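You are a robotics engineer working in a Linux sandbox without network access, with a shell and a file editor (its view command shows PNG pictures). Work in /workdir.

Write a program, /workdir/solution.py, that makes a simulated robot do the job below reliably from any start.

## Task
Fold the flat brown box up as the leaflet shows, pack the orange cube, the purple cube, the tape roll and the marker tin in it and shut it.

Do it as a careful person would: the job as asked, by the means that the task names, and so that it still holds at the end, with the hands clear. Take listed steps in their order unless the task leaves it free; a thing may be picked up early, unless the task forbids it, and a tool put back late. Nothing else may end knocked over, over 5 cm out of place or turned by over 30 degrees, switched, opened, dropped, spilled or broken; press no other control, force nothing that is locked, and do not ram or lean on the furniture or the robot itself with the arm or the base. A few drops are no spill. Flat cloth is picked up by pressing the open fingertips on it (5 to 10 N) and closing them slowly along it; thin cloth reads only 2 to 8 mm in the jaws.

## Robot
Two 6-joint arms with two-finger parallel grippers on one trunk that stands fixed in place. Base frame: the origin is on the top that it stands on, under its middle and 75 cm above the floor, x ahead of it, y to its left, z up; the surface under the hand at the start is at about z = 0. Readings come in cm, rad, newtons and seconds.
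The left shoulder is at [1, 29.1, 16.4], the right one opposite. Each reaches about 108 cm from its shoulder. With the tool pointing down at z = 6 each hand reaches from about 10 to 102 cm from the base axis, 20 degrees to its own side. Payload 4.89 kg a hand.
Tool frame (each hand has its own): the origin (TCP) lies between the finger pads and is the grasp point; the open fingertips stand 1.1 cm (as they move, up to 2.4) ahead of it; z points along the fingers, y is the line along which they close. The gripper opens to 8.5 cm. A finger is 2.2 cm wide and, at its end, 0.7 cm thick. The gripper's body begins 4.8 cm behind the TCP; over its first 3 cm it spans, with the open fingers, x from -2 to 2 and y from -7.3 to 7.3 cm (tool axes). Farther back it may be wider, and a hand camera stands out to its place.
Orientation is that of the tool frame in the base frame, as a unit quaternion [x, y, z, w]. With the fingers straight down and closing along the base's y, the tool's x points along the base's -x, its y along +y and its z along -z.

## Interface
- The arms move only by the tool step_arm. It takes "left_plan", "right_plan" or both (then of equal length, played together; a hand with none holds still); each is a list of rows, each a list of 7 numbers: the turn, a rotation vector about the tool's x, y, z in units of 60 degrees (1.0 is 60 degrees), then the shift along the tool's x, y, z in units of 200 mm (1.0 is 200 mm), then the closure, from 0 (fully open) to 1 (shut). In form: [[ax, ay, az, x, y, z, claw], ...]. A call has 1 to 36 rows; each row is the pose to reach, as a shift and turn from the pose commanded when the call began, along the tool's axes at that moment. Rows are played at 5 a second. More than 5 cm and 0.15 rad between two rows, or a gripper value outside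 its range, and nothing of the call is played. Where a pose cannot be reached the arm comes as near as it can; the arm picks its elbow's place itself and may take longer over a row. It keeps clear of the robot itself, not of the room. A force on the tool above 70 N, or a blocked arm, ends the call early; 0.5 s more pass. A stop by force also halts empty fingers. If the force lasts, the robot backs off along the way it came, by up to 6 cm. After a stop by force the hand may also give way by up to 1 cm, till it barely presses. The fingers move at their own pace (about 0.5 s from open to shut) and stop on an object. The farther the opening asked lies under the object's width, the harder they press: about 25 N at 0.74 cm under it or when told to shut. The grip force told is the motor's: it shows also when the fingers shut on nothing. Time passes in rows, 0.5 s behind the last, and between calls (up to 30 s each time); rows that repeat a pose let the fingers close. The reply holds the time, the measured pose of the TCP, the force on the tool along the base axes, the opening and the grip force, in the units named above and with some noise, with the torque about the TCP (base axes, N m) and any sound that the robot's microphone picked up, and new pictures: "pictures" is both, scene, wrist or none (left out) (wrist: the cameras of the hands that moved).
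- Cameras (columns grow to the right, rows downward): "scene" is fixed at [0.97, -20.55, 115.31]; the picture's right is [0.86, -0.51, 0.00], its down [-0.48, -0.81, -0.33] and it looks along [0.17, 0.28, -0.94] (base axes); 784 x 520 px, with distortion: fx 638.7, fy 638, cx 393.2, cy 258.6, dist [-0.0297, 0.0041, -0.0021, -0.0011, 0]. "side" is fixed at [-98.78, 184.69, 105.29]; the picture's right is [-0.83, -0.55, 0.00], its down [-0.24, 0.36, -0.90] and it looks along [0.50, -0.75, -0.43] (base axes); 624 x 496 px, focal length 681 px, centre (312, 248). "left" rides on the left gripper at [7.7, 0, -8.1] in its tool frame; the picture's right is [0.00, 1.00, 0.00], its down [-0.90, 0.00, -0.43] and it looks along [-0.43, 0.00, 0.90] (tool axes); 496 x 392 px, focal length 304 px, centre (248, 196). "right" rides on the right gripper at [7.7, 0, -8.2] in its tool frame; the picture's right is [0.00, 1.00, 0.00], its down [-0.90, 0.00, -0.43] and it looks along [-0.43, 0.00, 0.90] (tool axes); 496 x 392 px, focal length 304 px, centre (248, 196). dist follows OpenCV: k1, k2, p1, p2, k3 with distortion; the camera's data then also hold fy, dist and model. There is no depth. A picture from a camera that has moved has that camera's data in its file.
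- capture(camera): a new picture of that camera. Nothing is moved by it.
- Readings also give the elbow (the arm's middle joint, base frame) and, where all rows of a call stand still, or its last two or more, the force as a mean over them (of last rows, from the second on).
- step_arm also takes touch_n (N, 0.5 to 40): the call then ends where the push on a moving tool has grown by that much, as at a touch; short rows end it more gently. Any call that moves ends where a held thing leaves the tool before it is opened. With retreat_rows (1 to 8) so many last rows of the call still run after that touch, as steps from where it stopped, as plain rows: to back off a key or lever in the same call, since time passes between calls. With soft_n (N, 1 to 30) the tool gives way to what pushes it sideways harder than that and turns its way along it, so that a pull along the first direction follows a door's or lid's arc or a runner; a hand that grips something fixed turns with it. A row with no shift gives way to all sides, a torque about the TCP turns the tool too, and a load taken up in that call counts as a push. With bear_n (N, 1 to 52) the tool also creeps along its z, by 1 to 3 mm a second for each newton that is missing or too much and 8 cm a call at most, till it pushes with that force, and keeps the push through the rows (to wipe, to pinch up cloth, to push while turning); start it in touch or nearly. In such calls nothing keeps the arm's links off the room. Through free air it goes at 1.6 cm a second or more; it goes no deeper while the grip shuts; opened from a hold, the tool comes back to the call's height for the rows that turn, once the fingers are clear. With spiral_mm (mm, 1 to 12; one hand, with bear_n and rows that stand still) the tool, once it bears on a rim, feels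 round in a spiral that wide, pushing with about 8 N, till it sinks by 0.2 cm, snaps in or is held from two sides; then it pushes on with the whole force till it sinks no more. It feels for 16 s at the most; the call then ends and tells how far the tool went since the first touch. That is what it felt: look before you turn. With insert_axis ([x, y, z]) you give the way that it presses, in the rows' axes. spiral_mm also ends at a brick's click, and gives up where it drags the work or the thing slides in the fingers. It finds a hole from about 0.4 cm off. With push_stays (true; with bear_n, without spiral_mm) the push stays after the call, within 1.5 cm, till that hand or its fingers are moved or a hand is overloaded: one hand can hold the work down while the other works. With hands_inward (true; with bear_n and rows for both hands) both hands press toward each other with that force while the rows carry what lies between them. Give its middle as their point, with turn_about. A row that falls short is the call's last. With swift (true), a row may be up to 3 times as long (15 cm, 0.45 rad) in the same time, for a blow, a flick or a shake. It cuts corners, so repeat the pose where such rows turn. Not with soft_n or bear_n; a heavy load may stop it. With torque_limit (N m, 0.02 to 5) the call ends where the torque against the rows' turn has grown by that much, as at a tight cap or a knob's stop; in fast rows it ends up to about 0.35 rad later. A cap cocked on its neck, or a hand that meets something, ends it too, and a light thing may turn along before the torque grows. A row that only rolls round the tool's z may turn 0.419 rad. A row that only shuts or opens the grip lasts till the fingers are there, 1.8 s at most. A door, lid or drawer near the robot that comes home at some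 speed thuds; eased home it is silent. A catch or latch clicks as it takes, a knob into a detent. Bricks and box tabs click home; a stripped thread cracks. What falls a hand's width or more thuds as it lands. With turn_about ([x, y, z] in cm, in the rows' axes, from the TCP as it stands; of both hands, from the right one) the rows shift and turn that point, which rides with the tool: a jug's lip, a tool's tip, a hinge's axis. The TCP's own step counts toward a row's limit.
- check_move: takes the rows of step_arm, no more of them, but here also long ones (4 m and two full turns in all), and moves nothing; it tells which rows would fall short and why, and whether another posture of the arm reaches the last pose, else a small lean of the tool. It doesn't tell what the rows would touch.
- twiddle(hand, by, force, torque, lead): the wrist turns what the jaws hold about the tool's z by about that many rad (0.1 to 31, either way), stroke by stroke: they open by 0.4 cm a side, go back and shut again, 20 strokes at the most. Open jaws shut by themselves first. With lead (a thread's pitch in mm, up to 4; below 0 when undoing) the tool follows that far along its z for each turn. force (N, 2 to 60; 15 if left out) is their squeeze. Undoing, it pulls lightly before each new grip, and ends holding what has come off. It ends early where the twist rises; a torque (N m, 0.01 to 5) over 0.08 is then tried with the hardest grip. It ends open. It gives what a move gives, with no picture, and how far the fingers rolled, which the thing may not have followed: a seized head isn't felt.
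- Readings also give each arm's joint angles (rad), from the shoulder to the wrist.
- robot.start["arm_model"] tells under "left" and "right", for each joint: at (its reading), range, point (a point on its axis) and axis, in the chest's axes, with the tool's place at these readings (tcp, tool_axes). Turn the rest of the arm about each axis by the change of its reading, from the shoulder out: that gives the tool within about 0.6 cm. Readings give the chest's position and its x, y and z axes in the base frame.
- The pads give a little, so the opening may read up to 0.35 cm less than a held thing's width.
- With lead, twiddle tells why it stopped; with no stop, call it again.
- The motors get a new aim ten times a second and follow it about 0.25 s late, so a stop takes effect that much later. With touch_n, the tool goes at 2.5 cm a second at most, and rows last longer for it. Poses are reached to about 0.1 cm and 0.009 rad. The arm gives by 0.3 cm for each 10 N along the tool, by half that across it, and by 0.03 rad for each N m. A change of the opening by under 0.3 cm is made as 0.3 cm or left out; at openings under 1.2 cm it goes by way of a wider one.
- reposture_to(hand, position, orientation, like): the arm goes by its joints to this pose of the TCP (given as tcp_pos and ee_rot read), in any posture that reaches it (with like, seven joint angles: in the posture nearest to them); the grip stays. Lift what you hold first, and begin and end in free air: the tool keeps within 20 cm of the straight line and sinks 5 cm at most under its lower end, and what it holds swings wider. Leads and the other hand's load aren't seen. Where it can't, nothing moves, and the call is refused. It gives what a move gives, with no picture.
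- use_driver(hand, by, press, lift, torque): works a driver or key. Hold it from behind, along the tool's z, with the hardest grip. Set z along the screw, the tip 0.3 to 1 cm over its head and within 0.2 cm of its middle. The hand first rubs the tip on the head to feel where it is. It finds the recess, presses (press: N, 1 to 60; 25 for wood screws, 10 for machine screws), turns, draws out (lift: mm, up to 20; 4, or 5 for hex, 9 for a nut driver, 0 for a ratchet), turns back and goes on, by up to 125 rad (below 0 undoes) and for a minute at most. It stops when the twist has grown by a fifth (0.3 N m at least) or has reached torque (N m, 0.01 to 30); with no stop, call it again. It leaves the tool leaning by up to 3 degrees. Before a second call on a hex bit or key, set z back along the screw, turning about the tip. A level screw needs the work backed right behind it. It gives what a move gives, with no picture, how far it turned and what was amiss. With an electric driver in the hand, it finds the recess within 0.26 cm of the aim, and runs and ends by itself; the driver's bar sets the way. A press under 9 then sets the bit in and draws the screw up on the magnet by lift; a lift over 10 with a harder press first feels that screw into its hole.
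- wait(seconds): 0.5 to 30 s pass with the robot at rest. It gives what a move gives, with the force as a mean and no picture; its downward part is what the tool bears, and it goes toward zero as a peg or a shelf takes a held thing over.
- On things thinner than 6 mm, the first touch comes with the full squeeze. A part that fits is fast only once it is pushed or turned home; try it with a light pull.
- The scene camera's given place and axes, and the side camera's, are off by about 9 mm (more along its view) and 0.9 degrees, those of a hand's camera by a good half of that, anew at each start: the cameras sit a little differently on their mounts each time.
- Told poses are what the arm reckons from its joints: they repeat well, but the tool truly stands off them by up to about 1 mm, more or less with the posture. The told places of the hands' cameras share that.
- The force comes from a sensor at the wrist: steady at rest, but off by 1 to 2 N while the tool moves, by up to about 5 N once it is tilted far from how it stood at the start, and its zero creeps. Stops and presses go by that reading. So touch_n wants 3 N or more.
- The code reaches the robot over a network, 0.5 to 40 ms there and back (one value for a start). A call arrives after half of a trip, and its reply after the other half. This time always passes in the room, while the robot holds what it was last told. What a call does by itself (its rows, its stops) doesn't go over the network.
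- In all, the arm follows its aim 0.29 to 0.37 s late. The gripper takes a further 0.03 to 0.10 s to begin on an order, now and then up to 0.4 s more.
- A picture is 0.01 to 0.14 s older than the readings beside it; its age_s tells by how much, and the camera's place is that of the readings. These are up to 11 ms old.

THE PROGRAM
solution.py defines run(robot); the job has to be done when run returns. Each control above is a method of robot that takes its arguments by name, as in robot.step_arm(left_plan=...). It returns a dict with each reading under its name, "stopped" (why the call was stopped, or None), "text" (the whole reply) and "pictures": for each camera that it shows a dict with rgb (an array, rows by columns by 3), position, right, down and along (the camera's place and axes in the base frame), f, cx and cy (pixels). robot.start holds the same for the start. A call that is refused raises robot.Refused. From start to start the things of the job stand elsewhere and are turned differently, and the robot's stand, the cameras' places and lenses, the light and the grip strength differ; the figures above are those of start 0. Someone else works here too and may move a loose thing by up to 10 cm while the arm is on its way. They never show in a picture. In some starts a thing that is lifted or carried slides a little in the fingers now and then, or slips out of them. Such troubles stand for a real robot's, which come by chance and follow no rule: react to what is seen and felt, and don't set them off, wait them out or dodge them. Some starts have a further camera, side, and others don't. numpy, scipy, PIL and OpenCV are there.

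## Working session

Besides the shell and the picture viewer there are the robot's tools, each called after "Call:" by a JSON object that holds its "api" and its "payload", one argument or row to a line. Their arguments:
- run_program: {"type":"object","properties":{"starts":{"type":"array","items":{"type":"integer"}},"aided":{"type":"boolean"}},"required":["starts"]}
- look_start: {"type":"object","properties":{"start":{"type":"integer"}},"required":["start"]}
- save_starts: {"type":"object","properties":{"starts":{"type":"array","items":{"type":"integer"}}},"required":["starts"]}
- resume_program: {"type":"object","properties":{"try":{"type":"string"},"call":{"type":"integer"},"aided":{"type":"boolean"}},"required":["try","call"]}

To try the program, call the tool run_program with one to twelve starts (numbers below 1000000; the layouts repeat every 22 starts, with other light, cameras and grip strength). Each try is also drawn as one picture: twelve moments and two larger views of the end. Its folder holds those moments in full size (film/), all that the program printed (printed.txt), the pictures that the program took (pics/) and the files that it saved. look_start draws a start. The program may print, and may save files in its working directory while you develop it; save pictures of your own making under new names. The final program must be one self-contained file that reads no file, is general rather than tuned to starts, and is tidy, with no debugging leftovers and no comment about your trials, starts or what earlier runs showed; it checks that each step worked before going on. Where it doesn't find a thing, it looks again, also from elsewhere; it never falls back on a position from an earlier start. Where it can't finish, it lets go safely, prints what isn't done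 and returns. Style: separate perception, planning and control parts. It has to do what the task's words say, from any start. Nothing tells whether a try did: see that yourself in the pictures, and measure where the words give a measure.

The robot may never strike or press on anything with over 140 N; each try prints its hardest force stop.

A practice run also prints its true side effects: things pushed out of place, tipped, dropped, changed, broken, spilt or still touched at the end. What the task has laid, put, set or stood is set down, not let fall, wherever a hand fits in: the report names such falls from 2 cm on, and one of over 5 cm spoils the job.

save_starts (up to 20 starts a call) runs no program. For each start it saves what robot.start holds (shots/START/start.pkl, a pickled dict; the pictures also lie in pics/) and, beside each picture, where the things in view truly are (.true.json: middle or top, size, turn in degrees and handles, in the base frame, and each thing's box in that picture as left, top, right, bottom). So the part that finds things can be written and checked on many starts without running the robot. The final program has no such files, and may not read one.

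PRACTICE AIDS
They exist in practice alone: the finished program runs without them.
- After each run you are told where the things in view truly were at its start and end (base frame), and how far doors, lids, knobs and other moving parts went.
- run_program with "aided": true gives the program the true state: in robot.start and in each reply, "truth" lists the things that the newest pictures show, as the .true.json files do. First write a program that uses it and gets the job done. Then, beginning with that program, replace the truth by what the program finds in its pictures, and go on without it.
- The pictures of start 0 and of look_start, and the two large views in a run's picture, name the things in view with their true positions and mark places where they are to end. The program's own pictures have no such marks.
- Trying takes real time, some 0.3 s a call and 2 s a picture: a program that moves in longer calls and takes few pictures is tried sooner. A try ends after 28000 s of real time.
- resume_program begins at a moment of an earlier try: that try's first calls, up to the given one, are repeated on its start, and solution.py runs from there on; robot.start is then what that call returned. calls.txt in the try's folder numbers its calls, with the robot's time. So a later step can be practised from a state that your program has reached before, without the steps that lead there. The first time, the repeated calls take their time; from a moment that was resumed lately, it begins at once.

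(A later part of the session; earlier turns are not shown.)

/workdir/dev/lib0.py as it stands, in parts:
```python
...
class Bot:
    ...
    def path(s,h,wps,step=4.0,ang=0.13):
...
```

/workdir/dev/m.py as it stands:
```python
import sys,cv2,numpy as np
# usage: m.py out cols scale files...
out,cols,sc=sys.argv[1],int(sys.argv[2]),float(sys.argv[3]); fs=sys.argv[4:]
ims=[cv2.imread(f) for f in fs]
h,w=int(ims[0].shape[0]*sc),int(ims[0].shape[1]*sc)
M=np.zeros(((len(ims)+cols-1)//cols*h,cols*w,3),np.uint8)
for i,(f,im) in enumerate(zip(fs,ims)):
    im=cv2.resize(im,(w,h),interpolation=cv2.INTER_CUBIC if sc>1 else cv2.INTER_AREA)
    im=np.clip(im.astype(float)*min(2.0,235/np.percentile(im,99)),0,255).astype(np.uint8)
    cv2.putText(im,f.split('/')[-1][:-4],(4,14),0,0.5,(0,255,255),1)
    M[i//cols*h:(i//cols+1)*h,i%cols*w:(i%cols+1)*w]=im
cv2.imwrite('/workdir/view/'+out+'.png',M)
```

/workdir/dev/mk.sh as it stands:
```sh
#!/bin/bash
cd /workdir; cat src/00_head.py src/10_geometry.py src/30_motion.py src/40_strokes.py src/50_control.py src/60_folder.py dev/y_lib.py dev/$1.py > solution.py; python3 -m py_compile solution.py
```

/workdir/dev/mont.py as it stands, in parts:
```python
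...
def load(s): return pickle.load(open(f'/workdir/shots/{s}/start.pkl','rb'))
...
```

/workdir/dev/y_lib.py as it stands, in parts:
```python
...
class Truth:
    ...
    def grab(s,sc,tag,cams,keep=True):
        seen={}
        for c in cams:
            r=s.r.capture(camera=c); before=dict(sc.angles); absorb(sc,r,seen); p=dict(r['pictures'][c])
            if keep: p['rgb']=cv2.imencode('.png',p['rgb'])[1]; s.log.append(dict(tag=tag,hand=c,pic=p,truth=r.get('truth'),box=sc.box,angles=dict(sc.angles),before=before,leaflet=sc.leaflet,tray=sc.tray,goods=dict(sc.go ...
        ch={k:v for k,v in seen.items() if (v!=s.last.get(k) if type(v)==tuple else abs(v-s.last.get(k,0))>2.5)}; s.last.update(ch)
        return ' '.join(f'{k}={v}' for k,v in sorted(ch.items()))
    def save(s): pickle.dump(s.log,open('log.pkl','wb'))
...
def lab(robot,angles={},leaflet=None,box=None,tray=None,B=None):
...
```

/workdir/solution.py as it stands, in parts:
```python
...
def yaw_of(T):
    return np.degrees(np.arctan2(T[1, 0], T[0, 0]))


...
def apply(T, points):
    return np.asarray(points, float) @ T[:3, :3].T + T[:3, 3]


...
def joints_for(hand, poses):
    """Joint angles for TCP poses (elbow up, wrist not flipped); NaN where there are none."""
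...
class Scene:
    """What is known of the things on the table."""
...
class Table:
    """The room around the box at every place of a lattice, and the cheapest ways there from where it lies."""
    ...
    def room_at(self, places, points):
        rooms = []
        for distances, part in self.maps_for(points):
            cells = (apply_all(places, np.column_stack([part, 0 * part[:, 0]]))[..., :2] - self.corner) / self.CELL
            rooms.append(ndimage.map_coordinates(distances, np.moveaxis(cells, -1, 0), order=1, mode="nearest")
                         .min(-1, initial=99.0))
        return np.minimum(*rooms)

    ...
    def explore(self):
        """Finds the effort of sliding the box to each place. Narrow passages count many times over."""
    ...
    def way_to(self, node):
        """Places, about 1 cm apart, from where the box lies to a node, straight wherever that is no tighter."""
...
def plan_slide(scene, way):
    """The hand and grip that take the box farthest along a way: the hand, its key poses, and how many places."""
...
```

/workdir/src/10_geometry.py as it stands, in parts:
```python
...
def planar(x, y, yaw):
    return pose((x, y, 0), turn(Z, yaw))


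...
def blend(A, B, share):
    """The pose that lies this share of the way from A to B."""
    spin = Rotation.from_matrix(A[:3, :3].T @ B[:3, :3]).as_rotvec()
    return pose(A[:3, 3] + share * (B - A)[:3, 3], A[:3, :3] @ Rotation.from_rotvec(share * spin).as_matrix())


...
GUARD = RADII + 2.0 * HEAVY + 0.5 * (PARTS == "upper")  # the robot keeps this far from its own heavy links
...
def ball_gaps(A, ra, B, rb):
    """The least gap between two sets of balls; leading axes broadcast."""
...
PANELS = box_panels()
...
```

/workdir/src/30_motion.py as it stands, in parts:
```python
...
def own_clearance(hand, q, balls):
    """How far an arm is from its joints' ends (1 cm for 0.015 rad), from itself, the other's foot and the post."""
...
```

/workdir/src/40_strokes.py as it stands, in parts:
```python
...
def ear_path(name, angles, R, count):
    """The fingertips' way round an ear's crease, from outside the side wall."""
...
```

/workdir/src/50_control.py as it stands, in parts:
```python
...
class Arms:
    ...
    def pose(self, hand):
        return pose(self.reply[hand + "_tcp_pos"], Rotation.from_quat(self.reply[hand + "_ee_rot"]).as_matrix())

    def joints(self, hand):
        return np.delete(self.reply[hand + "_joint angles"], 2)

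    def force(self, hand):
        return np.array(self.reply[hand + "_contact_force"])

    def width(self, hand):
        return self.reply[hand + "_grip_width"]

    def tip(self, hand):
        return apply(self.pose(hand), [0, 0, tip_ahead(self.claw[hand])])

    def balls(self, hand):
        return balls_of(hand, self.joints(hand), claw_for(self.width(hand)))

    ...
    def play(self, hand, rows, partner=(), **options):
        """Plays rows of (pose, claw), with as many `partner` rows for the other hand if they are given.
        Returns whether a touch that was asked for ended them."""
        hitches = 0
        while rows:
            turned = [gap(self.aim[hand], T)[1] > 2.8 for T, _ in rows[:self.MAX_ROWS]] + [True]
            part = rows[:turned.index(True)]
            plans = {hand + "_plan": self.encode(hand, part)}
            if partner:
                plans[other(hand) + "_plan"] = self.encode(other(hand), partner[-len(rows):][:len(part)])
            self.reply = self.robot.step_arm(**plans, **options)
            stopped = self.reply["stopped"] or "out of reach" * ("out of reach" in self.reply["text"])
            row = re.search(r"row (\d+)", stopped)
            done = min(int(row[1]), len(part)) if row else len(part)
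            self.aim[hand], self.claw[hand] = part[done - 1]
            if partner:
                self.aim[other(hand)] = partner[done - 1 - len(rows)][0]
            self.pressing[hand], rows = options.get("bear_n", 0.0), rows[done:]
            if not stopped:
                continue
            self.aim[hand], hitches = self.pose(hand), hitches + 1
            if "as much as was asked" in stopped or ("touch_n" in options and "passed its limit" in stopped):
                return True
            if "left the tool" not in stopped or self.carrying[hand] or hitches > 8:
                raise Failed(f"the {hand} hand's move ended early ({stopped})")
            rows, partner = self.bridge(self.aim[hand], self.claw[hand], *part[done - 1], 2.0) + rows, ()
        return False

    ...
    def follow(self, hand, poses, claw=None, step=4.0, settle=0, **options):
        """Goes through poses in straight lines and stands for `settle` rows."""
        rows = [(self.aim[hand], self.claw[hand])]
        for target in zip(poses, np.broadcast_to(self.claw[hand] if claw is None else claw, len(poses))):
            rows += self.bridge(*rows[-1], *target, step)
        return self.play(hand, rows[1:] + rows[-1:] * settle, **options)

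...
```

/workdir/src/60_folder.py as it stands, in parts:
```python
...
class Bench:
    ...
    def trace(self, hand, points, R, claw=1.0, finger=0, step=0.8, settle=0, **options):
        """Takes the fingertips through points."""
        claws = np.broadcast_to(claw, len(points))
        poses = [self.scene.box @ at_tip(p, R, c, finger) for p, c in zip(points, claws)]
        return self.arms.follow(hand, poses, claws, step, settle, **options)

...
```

Call:
{"api": "run_program", "payload": {
  "starts": [1,8,15,17],
  "aided": true
}}

```text
start 1: the program ran to its end; ended at 571 s after 283 calls; force stops 1, the hardest at 71 N; side effects: parcel front is still touched; parcel inner is still touched; parcel left side is still touched; parcel left back ear is still touched; picture: runs/071_start1/film.png
truly, at the start (base frame, cm): flat brown box middle [15.1, 22.5, 0.2], turned 17.0 degrees; orange cube middle [14.8, -15.2, 2.1], turned 10.0 degrees; flat brown box inside top [15.0, 22.6, 0.3], turned 17.0 degrees; purple cube middle [24.1, -14.8, 2.1], turned -2.0 degrees; tape roll middle [15.2, -25.7, 1.4], turned 3.0 degrees; marker tin middle [24.6, -25.2, 1.9], turned 3.0 degrees; flat box leaflet middle [44.9, 27.0, 13.3], turned -84.0 degrees; violet test lamp middle [48.6, -38.6, 4.2], turned 142.0 degrees; test lamp switch middle [46.7, -41.1, 3.0], turned to 7.0 degrees (shut -7.0, open 7.0); mailer box lid middle [79.0, 5.3, 7.5], turned to -0.0 degrees (shut 0.0, open 125.0); tracker power switch middle [49.5, -55.0, 5.1], turned to -7.0 degrees (shut -7.0, open 7.0); flat brown box right front ear middle [30.2, 14.1, 0.2], turned to -0.0 degrees (shut 90.0, open 0.0); log key middle [49.5, -60.0, 4.8], slid to -0.0 (shut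 0.0, open 0.5); large mailer box middle [82.2, 5.2, 4.1], turned -91.0 degrees; blue marker box middle [71.5, -47.0, 3.4], turned -102.0 degrees; flat brown box right side middle [26.5, 26.0, 0.2], turned to 0.0 degrees (shut 90.0, open 0.0)
truly, at the end (base frame, cm): flat brown box middle [22.0, 28.5, 0.8], turned 26.0 degrees; orange cube middle [14.8, -15.2, 2.1], turned 10.0 degrees; purple cube middle [24.1, -14.8, 2.1], turned -2.0 degrees; tape roll middle [15.2, -25.7, 1.4], turned 3.0 degrees; marker tin middle [24.6, -25.2, 1.9], turned 3.0 degrees; flat brown box left front ear middle [20.3, 17.2, 3.5], turned to 90.0 degrees (shut 90.0, open 0.0); flat brown box wall top middle [26.0, 20.1, 6.2], turned to 85.6 degrees (shut 90.0, open 0.0); flat brown box inner wall middle [25.9, 20.3, 3.7], turned to 94.9 degrees (shut 90.0, open 0.0); flat brown box front wall middle [26.2, 19.7, 3.7], turned to 90.5 degrees (shut 90.0, open 0.0); flat brown box left side middle [13.5, 24.5, 3.1], turned to 90.2 degrees (shut 90.0, open 0.0); flat brown box right side middle [30.4, 32.7, 3.5], turned to 89.3 degrees (shut 90.0, open 0.0); flat brown box left back ear middle [11.9, 32.1, 2.8], turned to 136.9 degrees (shut 90.0, open 0.0); flat brown box right back ear middle [23.6, 40.5, 3.0], turned to 82.1 degrees (shut 90.0, open 0.0); flat brown box back wall middle [16.6, 39.7, 0.3], turned to 2.5 degrees (shut 90.0, open 0.0); flat box leaflet middle [44.9, 27.0, 13.3], turned -84.0 degrees; flat brown box lid middle [11.4, 50.4, 0.4], turned to 0.0 degrees (shut 90.0, open 0.0)
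truly, parts that move: test lamp switch turns from -7 (shut) to 7 (open) degrees: 7 at the start, 7 to 7 on the way, 7 at the end; mailer box lid turns from 0 (shut) to 125 (open) degrees: -0 at the start, -0 to -0 on the way, -0 at the end; tracker power switch turns from -7 (shut) to 7 (open) degrees: -7 at the start, -7 to -7 on the way, -7 at the end; flat brown box right front ear turns from 90 (shut) to 0 (open) degrees: -0 at the start, -21.4 to 146.5 on the way, 90 at the end; log key slides from 0 (shut) to 5 (open) mm: -0 at the start, -0 to -0 on the way, -0 at the end; flat brown box right side turns from 90 (shut) to 0 (open) degrees: 0 at the start, 0 to 143.9 on the way, 89.3 at the end; flat brown box right back ear turns from 90 (shut) to 0 (open) degrees: 0 at the start, -21.4 to 146.2 on the way, 82.1 at the end; flat brown box right lid wing turns from 90 (shut) to 0 (open) degrees: 0 at the start, 0 to 0.1 on the way, 0.1 at the end
ear 3.0
   look BOX=(19.1, 15.9, 0.2, 5.0, 0) Rside=84.3
plan right back ear left 2.9 1.7 off 0 z [-0.1  0.  -1. ] t 330
   pin [-5.  -4.9  0.3] [ 0.  0. -1.] [ -4.3 -10.8  40.3]
   peak [6.1 6.7 2. ] F [ 0.7  0.1 -0.6] w 0.0 BOX=(19.1, 16.0, 0.2, 5.0, 0) RBE=146.2 Rside=80.4
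   look RBE=82.3
  move to [12. 14.] 55.0 for left back ear 3.0
   look BOX=(12.0, 14.0, 0.2, 55.0, 0) Rside=84.5
plan left back ear left 3.0 3.0 off 0 z [ 0.  0. -1.] t 388
   pin [-0.  -5.   0.3] [ 0.  0. -1.] [ -5.2 -11.9  42.3]
   peak [-6.2  6.8  2. ] F [ 1.   0.3 -0.3] w 0.0 BOX=(12.1, 14.0, 0.2, 55.0, 0) LBE=147.7
   look BOX=(12.0, 14.0, 0.2, 55.0, 0) LBE=83.2
plan inner right 3.0 2.7 off 0 z [ 0.  0. -1.] t 421
   pin [0.  6.7 0.4] [ 0.2 -0.  -1. ] [-2.1 12.4 51. ]
   edge [  0.   -21.07   0.06] [-0.9 -3.7 -0.4]
   edge [ -0.02 -21.     0.04] [-2.7 -8.7 -0.5]
   edge [ -0.02 -20.95   0.06] [ -0.3 -12.8  -0.4]
   edge [ -0.01 -20.95   0.04] [ -1.1 -14.    1.1]
   edge [  0.01 -20.93   0.04] [ -1.  -16.2  -0.3]
   peak [ -0.  -14.2   4. ] F [ 1.  -2.5  2.1] w 0.0 BOX=(12.0, 13.9, 0.1, 55.0, 0) inner=105.2 rim=14.3
   pinched [ -0.  -15.7   2.3] F [-2.5 -4.8  0.3] w 0.28 BOX=(12.1, 13.9, 0.1, 55.0, 0) inner=78.5 rim=9.1
   look BOX=(12.1, 13.9, 0.2, 55.0, 0) front=47.3 inner=20.1 rim=4.7
plan roll left 3.0 1.7 off 5 z [-0.2  0.  -1. ] t 480
   pin [-5.   3.   0.4] [ 0.   0.2 -1. ] [-5.1 -9.5 41. ]
   arc [ 5.  -6.8  5.9] F [ 1.5 -2.5  5.6] w 0.0 BOX=(12.1, 14.0, 0.1, 55.0, 0) LFE=94.6 RFE=96.1 Rside=81.3 front=91.2 inner=78.6 rim=15.2
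   down [ 4.9 -8.1  2.4] F [-3.7 11.1 12.5] w 5.65 BOX=(12.4, 14.0, 0.1, 54.0, 0) LFE=89.4 Lside=83.5 RFE=89.4 inner=109.5 rim=22.6
   pinch [ 5.  -9.2  2.4] F [ 0.8  1.9 10.3] w 2.33 Rside=86.0 inner=115.2 rim=39.9
   pinched [ 5.  -9.6  2. ] F [ 1.3  0.2 -0.2] w 0.93 BOX=(12.1, 14.0, 0.2, 55.0, 0) Lside=87.7 inner=121.0 rim=58.3
   pin [-6.  -9.5  5.6] [ 0.  0. -1.] [-7.9 -9.2 45.4]
   ratchet [-5.9 -9.5  5.3] F [-9.1  1.5 44.1] w 0.0 BOX=(12.2, 14.0, 0.2, 55.0, 0) Rside=88.8 inner=100.6 rim=79.8
   ratchet [-5.9 -9.5  5.3] F [-8.4  1.1 44.7] w 0.0 inner=90.7 rim=89.9
   ratchet [-5.8 -9.5  5.3] F [-7.1  0.9 44.2] w 0.0 BOX=(12.2, 14.1, 0.2, 55.0, 0)
   look BOX=(12.2, 14.0, 0.2, 55.0, 0)
  move to [24. 30.] 5.0 for flap 3.0
FAILED the left hand's move ended early (stopped in row 2 (left hand): the force on the tool passed its limit at 71 N (the readings are from after the stop); the commanded pose is now the measured one)
real 501.9786767959595

start 8: the program ran to its end; ended at 566 s after 284 calls; force stops 0; side effects: none; picture: runs/071_start8/film.png
truly, at the start (base frame, cm): flat brown box middle [10.9, 21.5, 0.2], turned -23.0 degrees; orange cube middle [1.5, -16.3, 2.1], turned 23.0 degrees; flat brown box inside top [11.0, 21.6, 0.3], turned -23.0 degrees; purple cube middle [10.6, -13.7, 2.1], turned 11.0 degrees; marker tin middle [13.5, -23.8, 1.9], turned 16.0 degrees; test lamp switch middle [41.7, -41.1, 3.0], turned to 7.0 degrees (shut -7.0, open 7.0); violet test lamp middle [43.6, -38.6, 4.2], turned 142.0 degrees; tracker power switch middle [44.5, -55.0, 5.1], turned to -7.0 degrees (shut -7.0, open 7.0); flat box leaflet middle [47.3, 18.7, 13.3], turned -84.0 degrees; log key middle [44.5, -60.0, 4.8], slid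 to -0.0 (shut 0.0, open 0.5); blue marker box middle [66.5, -47.0, 3.4], turned -102.0 degrees; mailer box lid middle [74.0, 5.3, 7.5], turned to -0.0 degrees (shut 0.0, open 125.0); large mailer box middle [77.2, 5.2, 4.1], turned -91.0 degrees
truly, at the end (base frame, cm): flat brown box middle [23.2, 26.1, 0.2], turned -5.0 degrees; orange cube middle [1.5, -16.3, 2.1], turned 23.0 degrees; flat brown box inside top [23.2, 26.3, 0.3], turned -5.0 degrees; purple cube middle [10.6, -13.7, 2.1], turned 11.0 degrees; tape roll middle [4.4, -26.4, 1.4], turned 16.0 degrees; marker tin middle [13.5, -23.8, 1.9], turned 16.0 degrees; flat brown box lid flap middle [26.0, 60.7, 1.9], turned to 59.1 degrees (shut 90.0, open 0.0); flat brown box lid middle [25.2, 50.3, 0.2], turned to -0.1 degrees (shut 90.0, open 0.0); flat brown box right lid wing middle [36.1, 49.8, 0.2], turned to 0.1 degrees (shut 90.0, open 0.0); flat brown box left lid wing middle [14.3, 51.6, 0.2], turned to 0.1 degrees (shut 90.0, open 0.0); small white box middle [48.1, 55.1, 3.4], turned -90.0 degrees; flat brown box back wall middle [24.2, 38.5, 0.2], turned to 0.1 degrees (shut 90.0, open 0.0); table scale middle [28.0, 87.5, 0.9], turned -90.0 degrees; flat brown box right back ear middle [30.6, 35.3, 2.7], turned to 84.7 degrees (shut 90.0, open 0.0); flat box leaflet middle [47.3, 18.7, 13.3], turned -84.0 degrees; flat brown box wall top middle [22.4, 16.5, 5.2], turned to 86.4 degrees (shut 90.0, open 0.0)
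truly, parts that move: test lamp switch turns from -7 (shut) to 7 (open) degrees: 7 at the start, 7 to 7 on the way, 7 at the end; tracker power switch turns from -7 (shut) to 7 (open) degrees: -7 at the start, -7 to -7 on the way, -7 at the end; log key slides from 0 (shut) to 5 (open) mm: -0 at the start, -0 to -0 on the way, -0 at the end; mailer box lid turns from 0 (shut) to 125 (open) degrees: -0 at the start, -0 to -0 on the way, -0 at the end; flat brown box right back ear turns from 90 (shut) to 0 (open) degrees: 0 at the start, -21.3 to 150.3 on the way, 84.7 at the end; flat brown box right side turns from 90 (shut) to 0 (open) degrees: 0 at the start, 0 to 143.8 on the way, 90 at the end; flat brown box right lid wing turns from 90 (shut) to 0 (open) degrees: 0 at the start, 0 to 0.1 on the way, 0.1 at the end; flat brown box back wall turns from 90 (shut) to 0 (open) degrees: -0 at the start, -2.3 to 1.2 on the way, 0.1 at the end
.] [ -6.  -10.2  40.2]
   peak [6.3 6.4 2. ] F [-1.3  0.1  0.2] w 0.0 BOX=(24.1, 12.0, 0.2, 15.0, 0) Lside=80.4 RBE=150.1 Rside=80.1
   look RBE=84.9
  move to [17. 10.] 40.0 for left back ear 3.0
   look BOX=(17.0, 9.9, 0.2, 40.0, 0) Rside=84.5
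plan left back ear left 3.0 3.0 off 0 z [ 0.  0. -1.] t 336
   pin [ 0.1 -5.   0.3] [ 0.  0. -1.] [-5.7 -9.7 37.7]
   peak [-6.2  6.8  2. ] F [-0.4  1.   0.5] w 0.0 BOX=(17.1, 10.0, 0.2, 40.0, 0) LBE=148.0
   look LBE=83.7
plan inner right 2.9 2.9 off 0 z [ 0.  0. -1.] t 370
   pin [0.  6.8 0.3] [ 0.  0. -1.] [-8.   9.5 49.2]
   edge [  0.   -21.03   0.06] [-1.  -4.3 -0.6]
   edge [  0.   -20.99   0.04] [-1.4 -9.8  1.5]
   edge [ -0.01 -20.95   0.04] [ -0.8 -13.1  -0.5]
   edge [ -0.   -20.95   0.03] [ -1.7 -14.5   1.5]
   peak [  0.  -14.2   4.1] F [ 1.  -2.3  1.8] w 0.0 BOX=(17.1, 9.9, 0.1, 40.0, 0) inner=107.5 rim=11.6
   pinched [  0.  -15.7   2.4] F [ 0.9 -5.9 -0.4] w 0.27 front=3.4 inner=79.0 rim=7.7
   look BOX=(17.1, 9.9, 0.2, 40.0, 0) front=47.2 inner=22.5 rim=3.3
plan roll right 3.0 2.0 off -5 z [ 0.  0. -1.] t 430
   pin [5.  3.  0.3] [ 0.  0. -1.] [-8.6  6.6 39.8]
   arc [-5.  -6.8  5.7] F [ 0.5 -2.4  4.3] w 0.0 BOX=(17.2, 9.9, 0.1, 40.0, 0) LFE=92.6 RFE=93.3 Rside=81.2 front=90.9 inner=80.9 rim=13.0
   down [-4.9 -8.2  2.4] F [ 0.1  5.6 10.5] w 5.35 BOX=(17.2, 9.8, 0.1, 40.0, 0) LFE=89.5 Lside=83.7 RFE=89.5 inner=110.7 rim=22.7
   pinch [-4.9 -9.2  2.2] F [1.2 2.  2.9] w 2.04 Lside=86.6 Rside=86.6 inner=120.0 rim=39.3
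   pinched [-5.  -9.6  2. ] F [-0.2  0.3 -0.3] w 0.92 BOX=(17.1, 9.9, 0.2, 40.0, 0) rim=59.4
   pin [ 6.  -9.7  5.5] [-0.2  0.  -1. ] [-8.4  1.  47.3]
   ratchet [ 6.  -9.8  5.5] F [-5.6  4.8 45.1] w 0.0 BOX=(17.2, 10.0, 0.3, 40.0, 1) inner=96.9 rim=83.6
   ratchet [ 6.  -9.8  5.5] F [-4.1  4.5 44.2] w 0.0 
   ratchet [ 6.1 -9.8  5.4] F [-4.7  4.8 44.4] w 0.0 BOX=(17.3, 10.0, 0.3, 39.0, 1) inner=93.1 rim=87.5
   look BOX=(17.3, 10.0, 0.2, 39.0, 0)
  move to [23. 26.] -5.0 for flap 3.0
   look BOX=(23.1, 26.0, 0.2, -5.0, 0) Rside=90.1
plan flap left 3.0 2.7 off 0 z [ 0.  0. -1.] t 523
   pin [-0.  -2.9  0.4] [-0.1  0.1 -1. ] [ -7.6 -10.5  48.2]
   edge [ 0.01 38.53  0.05] [-0.3  4.9 -0.3]
   edge [ 0.04 38.51  0.04] [-0.9  8.8 -0.4]
   edge [ 0.03 38.47  0.13] [ 1.5 12.6 -0.9]
   edge [ 0.02 38.42  0.18] [ 1.3 15.3 -0.7]
   peak [ 0.  33.5  3.7] F [-2.8 -3.1 21.5] w 0.0 BOX=(23.2, 26.1, 0.1, -5.0, 0) flap=105.6
FAILED the right hand's move ended early (out of reach)
real 508.7550928592682

start 15: the program ran to its end; ended at 401 s after 184 calls; force stops 0; side effects: parcel is still touched; picture: runs/071_start15/film.png
truly, at the start (base frame, cm): flat brown box middle [11.8, 20.0, 0.2], turned 13.0 degrees; orange cube middle [17.8, -19.5, 2.1], turned 16.0 degrees; flat brown box inside top [11.7, 20.2, 0.3], turned 13.0 degrees; purple cube middle [27.1, -18.0, 2.1], turned 4.0 degrees; tape roll middle [19.4, -29.9, 1.4], turned 9.0 degrees; marker tin middle [28.7, -28.4, 1.9], turned 9.0 degrees; flat box leaflet middle [41.2, 19.2, 13.3], turned -104.0 degrees; blue marker box middle [66.5, -47.0, 3.4], turned -102.0 degrees; tracker power switch middle [44.5, -55.0, 5.1], turned to -7.0 degrees (shut -7.0, open 7.0); mailer box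 lid middle [74.0, 5.3, 7.5], turned to -0.0 degrees (shut 0.0, open 125.0); violet test lamp middle [43.6, -38.6, 4.2], turned 142.0 degrees; test lamp switch middle [41.7, -41.1, 3.0], turned to 7.0 degrees (shut -7.0, open 7.0); log key middle [44.5, -60.0, 4.8], slid to -0.0 (shut 0.0, open 0.5); calibration key middle [44.5, -65.0, 4.8], slid to -0.0 (shut 0.0, open 0.5); large mailer box middle [77.2, 5.2, 4.1], turned -91.0 degrees; record key middle [44.5, -70.0, 4.8], slid to -0.0 (shut 0.0, open 0.5)
truly, at the end (base frame, cm): flat brown box middle [13.1, 14.8, 0.1], turned -15.0 degrees; orange cube middle [17.8, -19.5, 2.1], turned 16.0 degrees; flat brown box inside top [13.1, 15.0, 0.3], turned -15.0 degrees; purple cube middle [27.1, -18.0, 2.1], turned 4.0 degrees; tape roll middle [19.4, -29.9, 1.4], turned 9.0 degrees; flat brown box left side middle [3.7, 17.3, 2.6], turned to 81.6 degrees (shut 90.0, open 0.0); flat brown box right back ear middle [22.5, 22.6, 3.1], turned to 83.4 degrees (shut 90.0, open 0.0); flat brown box left front ear middle [3.9, 6.9, 3.0], turned to 81.9 degrees (shut 90.0, open 0.0); flat brown box back wall middle [16.3, 26.8, 0.2], turned to 0.1 degrees (shut 90.0, open 0.0); flat brown box left back ear middle [8.8, 26.2, 3.0], turned to 83.6 degrees (shut 90.0, open 0.0); flat brown box front wall middle [10.0, 2.8, 0.2], turned to 0.4 degrees (shut 90.0, open 0.0); flat brown box right side middle [22.6, 12.3, 2.6], turned to 79.7 degrees (shut 90.0, open 0.0); flat brown box right lid wing middle [29.9, 35.9, 0.2], turned to 0.1 degrees (shut 90.0, open 0.0); flat brown box lid middle [19.3, 38.4, 0.2], turned to -0.1 degrees (shut 90.0, open 0.0); flat brown box right front ear middle [17.3, 3.4, 3.1], turned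 to 81.8 degrees (shut 90.0, open 0.0); flat brown box wall top middle [9.2, 0.1, 0.2], turned to -0.0 degrees (shut 90.0, open 0.0)
truly, parts that move: tracker power switch turns from -7 (shut) to 7 (open) degrees: -7 at the start, -7 to -7 on the way, -7 at the end; mailer box lid turns from 0 (shut) to 125 (open) degrees: -0 at the start, -0 to -0 on the way, -0 at the end; test lamp switch turns from -7 (shut) to 7 (open) degrees: 7 at the start, 7 to 7 on the way, 7 at the end; log key slides from 0 (shut) to 5 (open) mm: -0 at the start, -0 to -0 on the way, -0 at the end; calibration key slides from 0 (shut) to 5 (open) mm: -0 at the start, -0 to -0 on the way, -0 at the end; record key slides from 0 (shut) to 5 (open) mm: -0 at the start, -0 to -0 on the way, -0 at the end; flat brown box right side turns from 90 (shut) to 0 (open) degrees: 0 at the start, 0 to 142.4 on the way, 79.7 at the end; flat brown box right back ear turns from 90 (shut) to 0 (open) degrees: 0 at the start, -17.4 to 147.7 on the way, 83.4 at the end
0.5]
   edge [14.77 -0.01  0.07] [13.5 -1.  -0.8]
   peak [6.7 0.1 2.6] F [2.8 0.2 9.9] w 0.0 BOX=(11.7, 19.9, 0.1, 13.0, 0) RBE=-17.4 RFE=-17.4 Rside=142.4
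   look BOX=(11.7, 19.9, 0.2, 13.0, 0) RBE=-4.7 RFE=-4.7 Rside=83.2
  move to [ 9. 21.] 80.0 for left side 1.6
   look BOX=(9.1, 21.0, 0.2, 80.0, 0)
plan left side right 1.7 0.8 off 5 z [ 0.  0. -1.] t 137
   pin [ 6.6 -5.1  0.6] [ 0.   0.4 -0.9] [-13.   -1.1  50.8]
   edge [-15.02  -4.98   0.04] [ 0.6 -0.5 -0.4]
   edge [-14.92  -4.99   0.06] [-3.4 -1.2  0.8]
   edge [-14.89  -4.99   0.05] [-7.6 -1.6  2.5]
   edge [-14.83  -4.98   0.04] [-11.3   0.1   3.8]
   edge [-14.8   -4.98   0.03] [-14.8  -1.9   4.5]
   edge [-14.76  -4.99   0.03] [-16.9   0.9   5.3]
   peak [-6.6 -5.   2.2] F [-0.6 -0.1  0.6] w 0.0 BOX=(9.2, 21.1, 0.2, 80.0, 0) Lside=4.3
plan left side right 1.7 0.8 off 5 z [ 0.  0. -1.] t 184
   pin [ 6.6 -5.   0.6] [ 0.   0.4 -0.9] [-13.    1.6  47.4]
   edge [-14.98  -5.03   0.13] [-4.2 -1.5 -0.2]
   edge [-14.94  -5.04   0.1 ] [-9.8 -1.8  1.4]
   edge [-14.91  -5.03   0.05] [-14.3  -0.8   1.8]
   edge [-14.9   -5.02   0.05] [-14.5  -0.7   0.9]
   peak [-6.5 -5.   2.7] F [-2.9 -0.8  9.7] w 0.0 BOX=(9.4, 21.2, 0.1, 79.0, 0) LBE=-21.6 LFE=-21.6 Lside=144.0
   look BOX=(9.4, 21.1, 0.2, 79.0, 0) LFE=-7.9 Lside=84.1
plan left front ear right 3.0 2.4 off 0 z [ 0.  0. -1.] t 232
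   confirm LBE=-7.9
   pin [0.  5.  0.3] [ 0.3 -0.3 -0.9] [ 0.9 11.2 40.5]
   peak [-6.  -6.8  2. ] F [-0.1 -0.6 -0.1] w 0.0 BOX=(9.4, 21.0, 0.1, 80.0, 0) LFE=145.8
   look BOX=(9.4, 21.0, 0.2, 80.0, 0) LFE=82.2 Lside=80.8
plan left back ear left 2.8 2.2 off 0 z [ 0.  0. -1.] t 271
   pin [ 5.  -5.1  0.3] [ 0.   0.4 -0.9] [ -3.2 -10.4  39.3]
   peak [-6.2  6.8  2. ] F [ 1.3 -0.6  0.6] w 0.0 BOX=(9.4, 21.1, 0.2, 80.0, 0) LBE=148.6
   look BOX=(9.4, 21.0, 0.2, 80.0, 0) LBE=83.9
  move to [13. 15.] -15.0 for right front ear 3.0
   look BOX=(13.1, 15.0, 0.2, -15.0, 0) RBE=13.7
plan right front ear right 3.0 2.7 off 0 z [ 0.  0. -1.] t 333
   pin [-5.   0.1  0.4] [ 0.1  0.1 -1. ] [-0.2 10.3 40.8]
   peak [ 6.  -6.8  2. ] F [-0.1 -1.4  0. ] w 0.0 BOX=(13.1, 15.0, 0.1, -15.0, 0) RFE=145.1
   look BOX=(13.1, 14.9, 0.2, -15.0, 0) RFE=81.8 Rside=79.9
plan right back ear right 2.0 1.7 off 0 z [ 0.  0. -1.] t 365
   pin [-5.  -0.1  0.4] [ 0.1  0.1 -1. ] [-0.5 11.4 40.7]
   peak [6.3 6.8 2. ] F [-0.3  0.   0.3] w 0.0 BOX=(13.1, 14.8, 0.1, -15.0, 0) RBE=147.6
FAILED the right hand's move ended early (out of reach)
real 358.4322655200958

start 17: the program ran to its end; ended at 591 s after 306 calls; force stops 1, the hardest at 70 N; side effects: parcel is still touched; parcel flap is still touched; picture: runs/071_start17/film.png
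truly, at the start (base frame, cm): flat brown box middle [13.3, -19.8, 0.2], turned -19.0 degrees; orange cube middle [10.8, -65.5, 2.1], turned 38.0 degrees; flat brown box inside top [13.4, -19.7, 0.3], turned -19.0 degrees; purple cube middle [18.8, -60.6, 2.1], turned 26.0 degrees; tape roll middle [16.2, -74.5, 1.4], turned 31.0 degrees; marker tin middle [24.2, -69.6, 1.9], turned 31.0 degrees; goods tray middle [17.6, -67.8, 0.7], turned 31.0 degrees; small white box middle [48.1, 10.1, 3.4], turned -90.0 degrees; flat box leaflet middle [45.7, -20.7, 13.3], turned -87.0 degrees; test lamp switch middle [41.7, -86.1, 3.0], turned to 7.0 degrees (shut -7.0, open 7.0); flat brown box right lid wing middle [31.7, -0.1, 0.2], turned to 0.0 degrees (shut 90.0, open 0.0); violet test lamp middle [43.6, -83.6, 4.2], turned 142.0 degrees; flat brown box right back ear middle [28.6, -12.0, 0.2], turned to 0.0 degrees (shut 90.0, open 0.0); tracker power switch middle [44.5, -100.0, 5.1], turned to -7.0 degrees (shut -7.0, open 7.0)
truly, at the end (base frame, cm): flat brown box middle [17.8, -9.9, 0.2], turned -20.0 degrees; orange cube middle [10.8, -65.5, 2.1], turned 38.0 degrees; flat brown box inside top [17.8, -9.7, 0.3], turned -20.0 degrees; purple cube middle [18.8, -60.6, 2.1], turned 26.0 degrees; tape roll middle [16.2, -74.5, 1.4], turned 31.0 degrees; marker tin middle [24.2, -69.6, 1.9], turned 31.0 degrees; flat brown box lid flap middle [29.3, 22.0, 2.2], turned to 84.7 degrees (shut 90.0, open 0.0); flat brown box back wall middle [22.0, 1.8, 0.2], turned to 0.1 degrees (shut 90.0, open 0.0); flat brown box right back ear middle [27.4, -2.8, 2.7], turned to 82.2 degrees (shut 90.0, open 0.0); flat brown box lid middle [26.0, 13.0, 0.2], turned to -0.1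 degrees (shut 90.0, open 0.0); flat brown box left side middle [8.9, -6.7, 2.7], turned to 89.1 degrees (shut 90.0, open 0.0); flat brown box right side middle [26.6, -13.1, 2.7], turned to 89.6 degrees (shut 90.0, open 0.0); flat brown box right lid wing middle [36.4, 9.6, 0.2], turned to 0.3 degrees (shut 90.0, open 0.0); flat brown box left lid wing middle [15.9, 17.0, 0.2], turned to 0.3 degrees (shut 90.0, open 0.0); flat brown box inner wall middle [14.6, -18.5, 2.7], turned to 90.5 degrees (shut 90.0, open 0.0); flat brown box wall top middle [14.5, -18.9, 5.2], turned to 88.7 degrees (shut 90.0, open 0.0)
truly, parts that move: test lamp switch turns from -7 (shut) to 7 (open) degrees: 7 at the start, 7 to 7 on the way, 7 at the end; flat brown box right lid wing turns from 90 (shut) to 0 (open) degrees: 0 at the start, 0 to 0.3 on the way, 0.3 at the end; flat brown box right back ear turns from 90 (shut) to 0 (open) degrees: 0 at the start, -18.5 to 146.2 on the way, 82.2 at the end; tracker power switch turns from -7 (shut) to 7 (open) degrees: -7 at the start, -7 to -7 on the way, -7 at the end; table scale tare button slides from 0 (shut) to 2 (open) mm: -0 at the start, -0 to -0 on the way, -0 at the end; flat brown box lid flap turns from 90 (shut) to 0 (open) degrees: 0 at the start, -0.5 to 84.8 on the way, 84.7 at the end; flat brown box right side turns from 90 (shut) to 0 (open) degrees: 0 at the start, 0 to 142.9 on the way, 89.6 at the end; flat brown box right front ear turns from 90 (shut) to 0 (open) degrees: -0 at the start, -18.6 to 146.4 on the way, 89.6 at the end
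0.1  6.8  0.3] [ 0.  0. -1.] [-6.3 11.7 52.1]
   edge [ -0.   -21.05   0.04] [-0.8 -4.  -0.2]
   edge [ -0.03 -20.99   0.06] [-0.1 -9.4 -0.1]
   edge [ -0.03 -20.96   0.04] [ -1.7 -13.7   1.4]
   edge [ -0.03 -20.93   0.05] [ -1.1 -14.5  -0.4]
   peak [  0.  -14.2   4.1] F [ 1.3 -2.4  1.9] w 0.0 BOX=(14.0, 10.0, 0.1, 50.0, 0) inner=108.0 rim=11.1
   pinched [ -0.  -15.7   2.3] F [-2.1 -4.4  1.4] w 0.33 inner=80.8 rim=6.9
   look BOX=(14.0, 10.0, 0.2, 50.0, 0) front=47.4 inner=22.4 rim=2.4
plan roll right 3.0 2.0 off -5 z [ 0.  0. -1.] t 432
   pin [4.9 3.  0.3] [ 0.  0. -1.] [-6.7  8.3 39.6]
   arc [-5.  -6.8  5.7] F [-1.4 -1.7  4.7] w 0.0 BOX=(14.1, 10.0, 0.1, 50.0, 0) LFE=93.5 RFE=94.0 Rside=81.1 front=91.0 inner=81.8 rim=12.5
   down [-4.9 -8.   2.4] F [-0.3 11.9 12.4] w 5.85 BOX=(14.2, 9.8, 0.1, 50.0, 0) LFE=89.4 Lside=82.9 RFE=89.4 inner=109.1 rim=18.3
   pinch [-4.9 -9.   2.5] F [-2.2  4.6 13.8] w 2.67 BOX=(14.3, 9.8, 0.1, 50.0, 0) Rside=85.3 inner=114.6 rim=32.8
   pinched [-4.9 -9.7  2. ] F [-0.3 -0.1  1.4] w 0.93 BOX=(14.1, 9.9, 0.2, 50.0, 0) Lside=87.6 inner=121.7 rim=57.6
   pin [ 6.  -9.6  5.6] [-0.2  0.  -1. ] [-5.6  3.1 44.2]
   ratchet [ 6.1 -9.7  5.6] F [-1.8  6.5 47.2] w 0.0 BOX=(14.2, 10.0, 0.4, 50.0, 2) Rside=88.4 inner=107.6 rim=69.9
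   ratchet [ 6.1 -9.7  5.6] F [-1.2  6.6 47.2] w 0.0 BOX=(14.3, 10.0, 0.3, 49.0, 1)
   ratchet [ 6.1 -9.8  5.5] F [-1.4  5.1 45.8] w 0.0 BOX=(14.3, 10.1, 0.4, 49.0, 1)
   look BOX=(14.3, 10.1, 0.2, 49.0, 0) inner=90.2 rim=88.9
  move to [18. -9.] -20.0 for flap 3.0
   look BOX=(18.0, -9.0, 0.2, -20.0, 0)
plan flap left 3.0 3.0 off 0 z [ 0.  0. -1.] t 520
   pin [0.  6.8 0.3] [ 0.  0. -1.] [ -7.6 -10.3  49.6]
   edge [-0.   38.54  0.03] [-1.   5.3  2.2]
   edge [ 0.01 38.48  0.05] [-1.1  9.6  0.1]
   edge [ 0.01 38.44  0.04] [ 0.1 12.7  2. ]
   edge [ 0.01 38.37  0.04] [-0.9 16.9  1.9]
   peak [ 0.  33.3  3. ] F [-0.2  0.8  0. ] w 0.0 BOX=(18.0, -8.9, 0.1, -20.0, 0)
   look BOX=(18.0, -8.9, 0.2, -20.0, 0)
plan flap left 3.0 3.0 off 0 z [ 0.  0. -1.] t 563
   pin [0.  6.8 0.3] [ 0.  0. -1.] [ -8.5 -11.   52.2]
   edge [ 0.01 38.57  0.03] [-1.4  4.5  1.5]
   edge [ 0.01 38.54  0.04] [-2.5  8.3  2. ]
   edge [ 0.03 38.49  0.07] [-0.6 13.   0.9]
   edge [ 0.02 38.45  0.07] [-1.8 16.6  0.9]
FAILED the left hand's move ended early (stopped in row 25 (left hand): the force on the tool passed its limit at 70 N (the readings are from after the stop); the commanded pose is now the measured one)
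real 530.0565118789673
```

```bash
cd /workdir; python3 - <<'E'
from PIL import Image
ims=[Image.open(f'runs/071_start{s}/film.png') for s in (1,17,8,15)]
print([i.size for i in ims])
W=1280; out=Image.new('RGB',(W,1600))
for k,i in enumerate(ims): out.paste(i.crop((0,600,1280,1000)),(0,400*k))
out.save('view/a.png')
E
for s in 1 8 15 17; do tail -4 runs/071_start$s/calls.txt | tr '\n' ';'; echo; done
```

```text
[(1280, 1000), (1280, 1000), (1280, 1000), (1280, 1000)]
280 563.3 s step_arm;281 564.9 s step_arm;282 569.4 s step_arm;283 570.6 s step_arm;
281 558.1 s capture;282 560.5 s step_arm;283 562.2 s step_arm;284 566.0 s step_arm;
181 398.4 s wait;182 398.4 s capture;183 398.4 s capture;184 401.1 s step_arm;
303 582.5 s step_arm;304 583.7 s step_arm;305 585.0 s step_arm;306 590.5 s step_arm;
```

View /workdir/view/a.png

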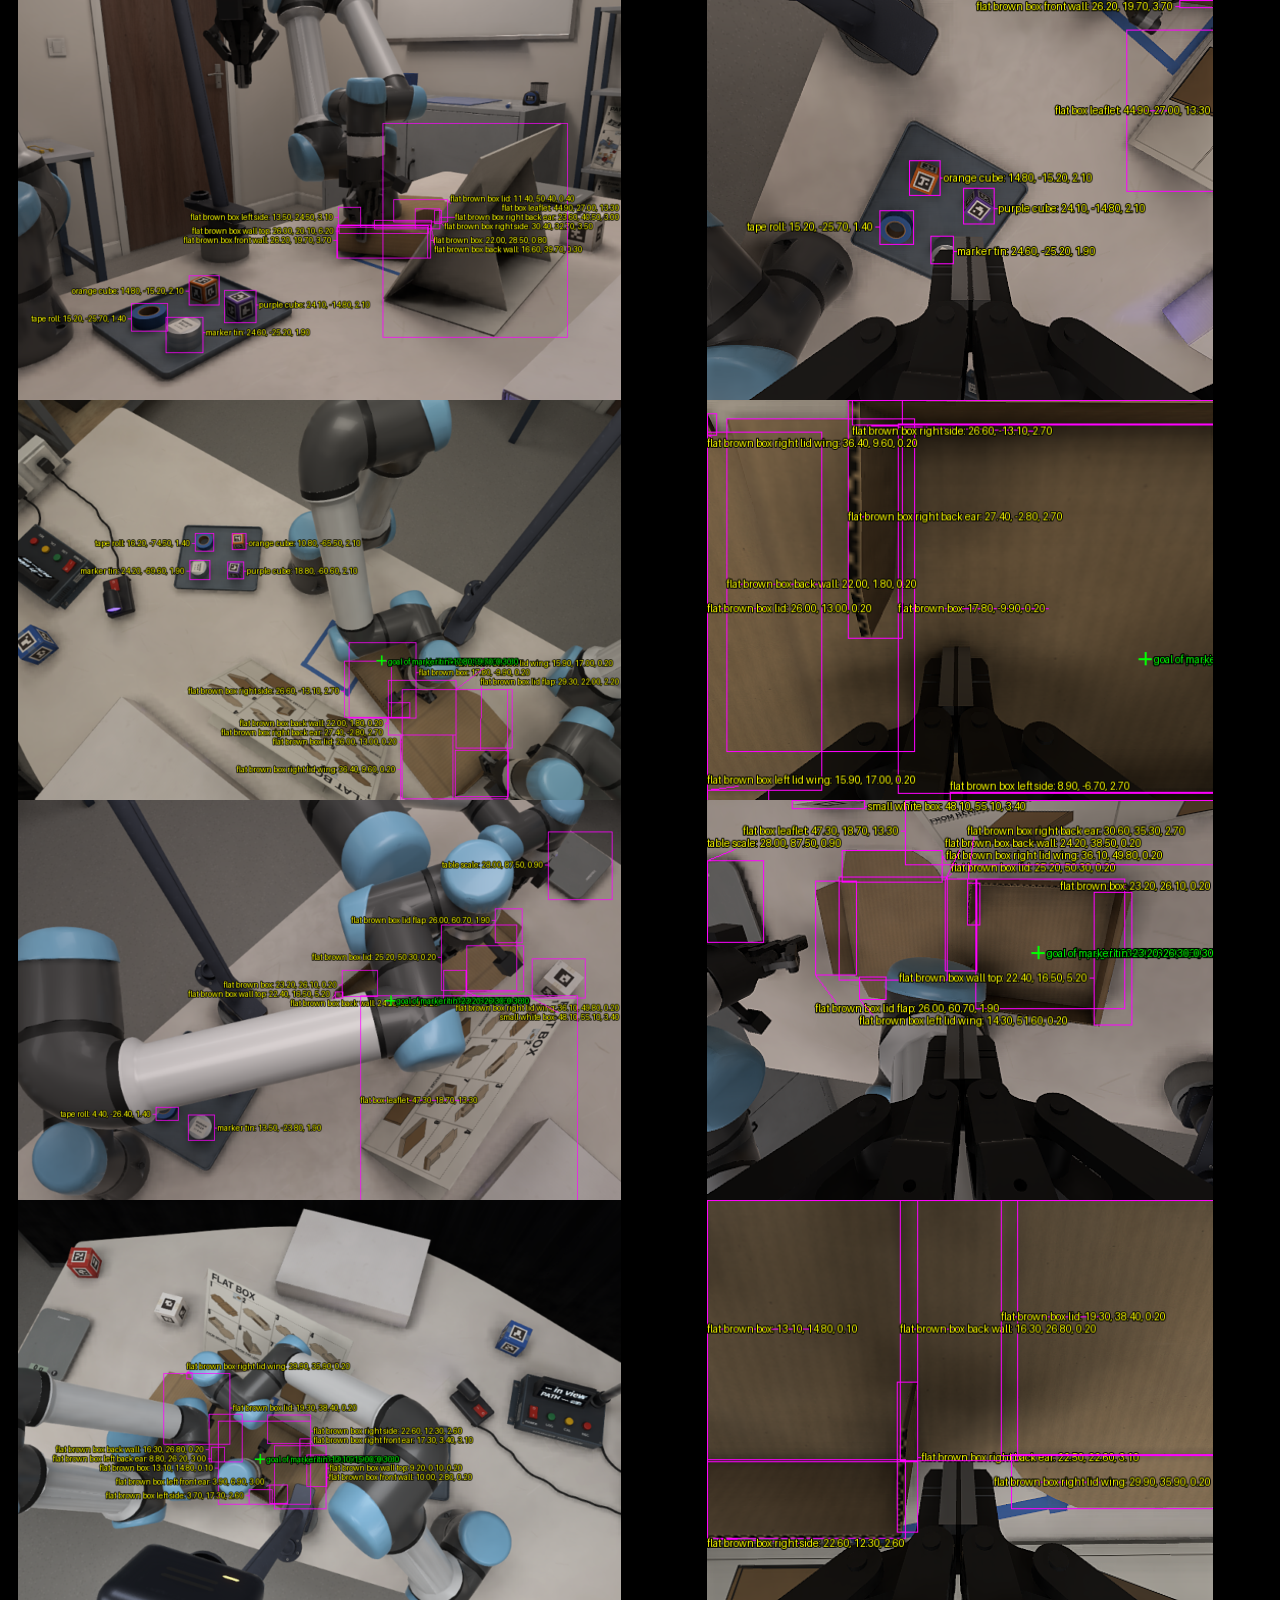

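```bash
cd /workdir; ls runs/071_start1/film; cat > dev/o3.py <<'E'
import sys; sys.path.insert(0,'/workdir')
from solution import *
L=pickle.load(open('runs/071_start1/log.pkl','rb'))
from PIL import Image
ims=[cv2.imdecode(e['pic']['rgb'],1) for e in L[-2:]]
print([(e['tag'],e['hand']) for e in L[-2:]])
e=L[-1]; sc=Scene(e['box'],e['angles'],e['leaflet'],e['tray'],goods=e['goods']); t=Table(sc); t.explore()
node=(18,62,21); way=t.way_to(node); hand,keys,count,claw=plan_slide(sc,way); print(hand,count,len(way),keys[1].round(1))
for w in way[::2]:
    P=apply(w,t.points); r=P[:,2]>.6
    print(w[:2,3],round(yaw_of(w)),t.room_at(w[None],t.points),np.hypot(P[r,0]-6,P[r,1]-42).min().round(1),joints_for(hand,w@keys[1]))
E
OMP_NUM_THREADS=1 python3 dev/o3.py; python3 dev/m.py a 2 1 runs/071_start1/film/11*.png runs/071_start1/pics/000_scene.png
```

```text
00_0s.png
01_29s.png
02_57s.png
03_86s.png
04_113s.png
05_143s.png
06_185s.png
07_235s.png
08_294s.png
09_375s.png
10_465s.png
11_571s.png
[('look inner', 'left'), ('confirm', 'left')]
left 34 34 [[ 1.   0.   0.  -4. ]
 [ 0.  -1.   0.  -9.6]
 [ 0.   0.  -1.   5.2]
 [ 0.   0.   0.   1. ]]
[12.2 14. ] 55 [4.26] 15.1 [ 0.91  0.01  2.41  2.42  1.57 -1.27]
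[12.92 14.97] 52 [5.58] 14.5 [ 0.89 -0.    2.43  2.42  1.57 -1.34]
[13.63 15.94] 49 [6.8] 14.2 [ 0.87 -0.02  2.44  2.42  1.57 -1.42]
[14.35 16.91] 46 [6.72] 14.0 [ 0.85 -0.04  2.46  2.42  1.57 -1.49]
[15.06 17.88] 43 [6.62] 14.1 [ 0.83 -0.05  2.48  2.42  1.57 -1.56]
[15.78 18.85] 40 [6.54] 14.1 [ 0.81 -0.07  2.49  2.42  1.57 -1.63]
[16.49 19.82] 37 [6.07] 13.7 [ 0.79 -0.09  2.51  2.42  1.57 -1.71]
[17.21 20.79] 34 [5.48] 13.6 [ 0.77 -0.11  2.53  2.41  1.57 -1.78]
[17.92 21.76] 31 [4.91] 13.6 [ 0.74 -0.14  2.54  2.41  1.57 -1.86]
[18.64 22.73] 28 [4.39] 12.8 [ 0.72 -0.16  2.56  2.4   1.57 -1.94]
[19.35 23.7 ] 25 [3.9] 12.0 [ 0.69 -0.18  2.58  2.4   1.57 -2.02]
[20.07 24.67] 22 [3.44] 11.3 [ 0.66 -0.21  2.6   2.39  1.57 -2.1 ]
[20.78 25.64] 19 [2.88] 10.5 [ 0.63 -0.24  2.62  2.38  1.57 -2.19]
[21.5  26.61] 16 [2.09] 9.4 [ 0.59 -0.27  2.64  2.37  1.57 -2.28]
[22.21 27.58] 13 [1.21] 8.5 [ 0.55 -0.3   2.65  2.35  1.57 -2.37]
[22.93 28.55] 10 [0.74] 8.1 [ 0.51 -0.34  2.67  2.34  1.57 -2.46]
[23.64 29.52] 7 [0.74] 8.1 [ 0.47 -0.37  2.69  2.32  1.57 -2.56]
```

View /workdir/view/a.png

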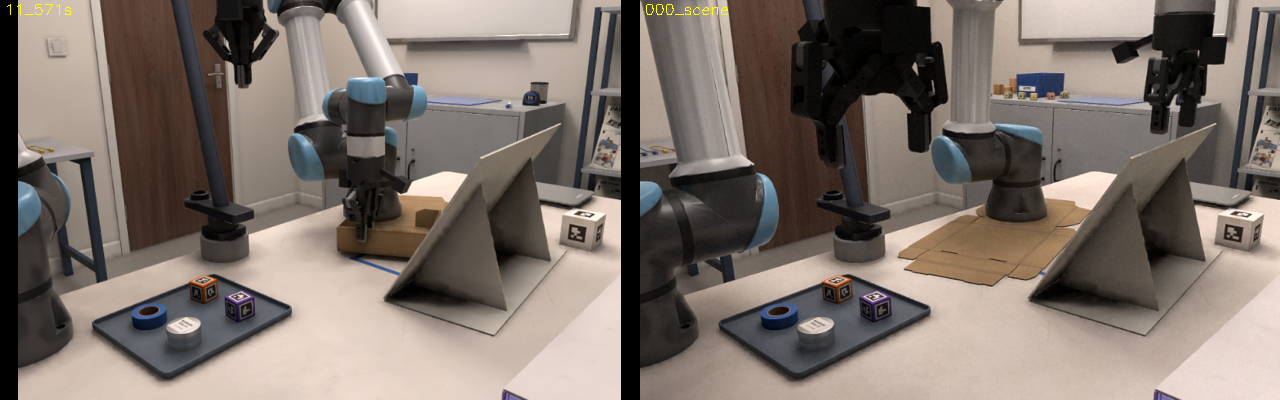

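```bash
cd /workdir; sed -i 's|            stopped = self.reply\["stopped"\] or "out of reach" \* ("out of reach" in self.reply\["text"\])|            stopped = self.reply["stopped"] or "out of reach" * ("out of reach" in self.reply["text"])\n            if stopped and "as much as was asked" not in stopped: print("TEXT", self.reply["text"][:400], self.joints("left"), self.joints("right"))|' src/50_control.py
cat > dev/z2.py <<'E'
def run(robot):
    t=robot.start['time_s']; up={n:83 for n in PANELS if 'ear' in n or 'side' in n}
    if t>560:
        F,a,sc,E=lab(robot,dict(up,front=90,rim=90,inner=90),(44.9,27,-84),(12.2,14,55),(20,-20,3),B=False); a.claw={'left':1.0,'right':1.0}
        grip=np.linalg.inv(sc.box)@a.pose('left'); b0=sc.box; b1=planar(24,30,5)
        for s in [.3,.5,.6,.65,.7,.75,.8,.84,.88,.92,.96,1]:
            b=blend(b0,b1,s); a.follow('left',[b@grip],step=1.5,settle=3); print(b[:2,3],round(yaw_of(b)),a.force('left'),a.reply['left_wrist_torque'],a.width('left'),a.joints('left')[0],E.grab(sc,'',['left','scene'],False))
            if np.linalg.norm(a.force('left'))>25: break
    else:
        F,a,sc,E=lab(robot,up,(41.2,19.2,-104),(13.1,15,-15),(23,-24,9),B=False); a.claw={'left':1.0,'right':1.0}
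        R=(np.linalg.inv(sc.box)@a.pose('right'))[:3,:3]; path=ear_path('right back ear',sc.angles,R,16)
        for p in [*path[-2:7:-2],*[path[8]+k*Z for k in range(1,8)]]:
            try: F.trace('right',[p],R,step=1.5)
            except Failed as e: print(e)
            print(F.tip('right'),a.joints('right'),ball_gaps(a.balls('left'),GUARD,a.balls('right'),GUARD),own_clearance('right',a.joints('right'),a.balls('right')))
E
dev/mk.sh z2
```

```text
(no output)
```

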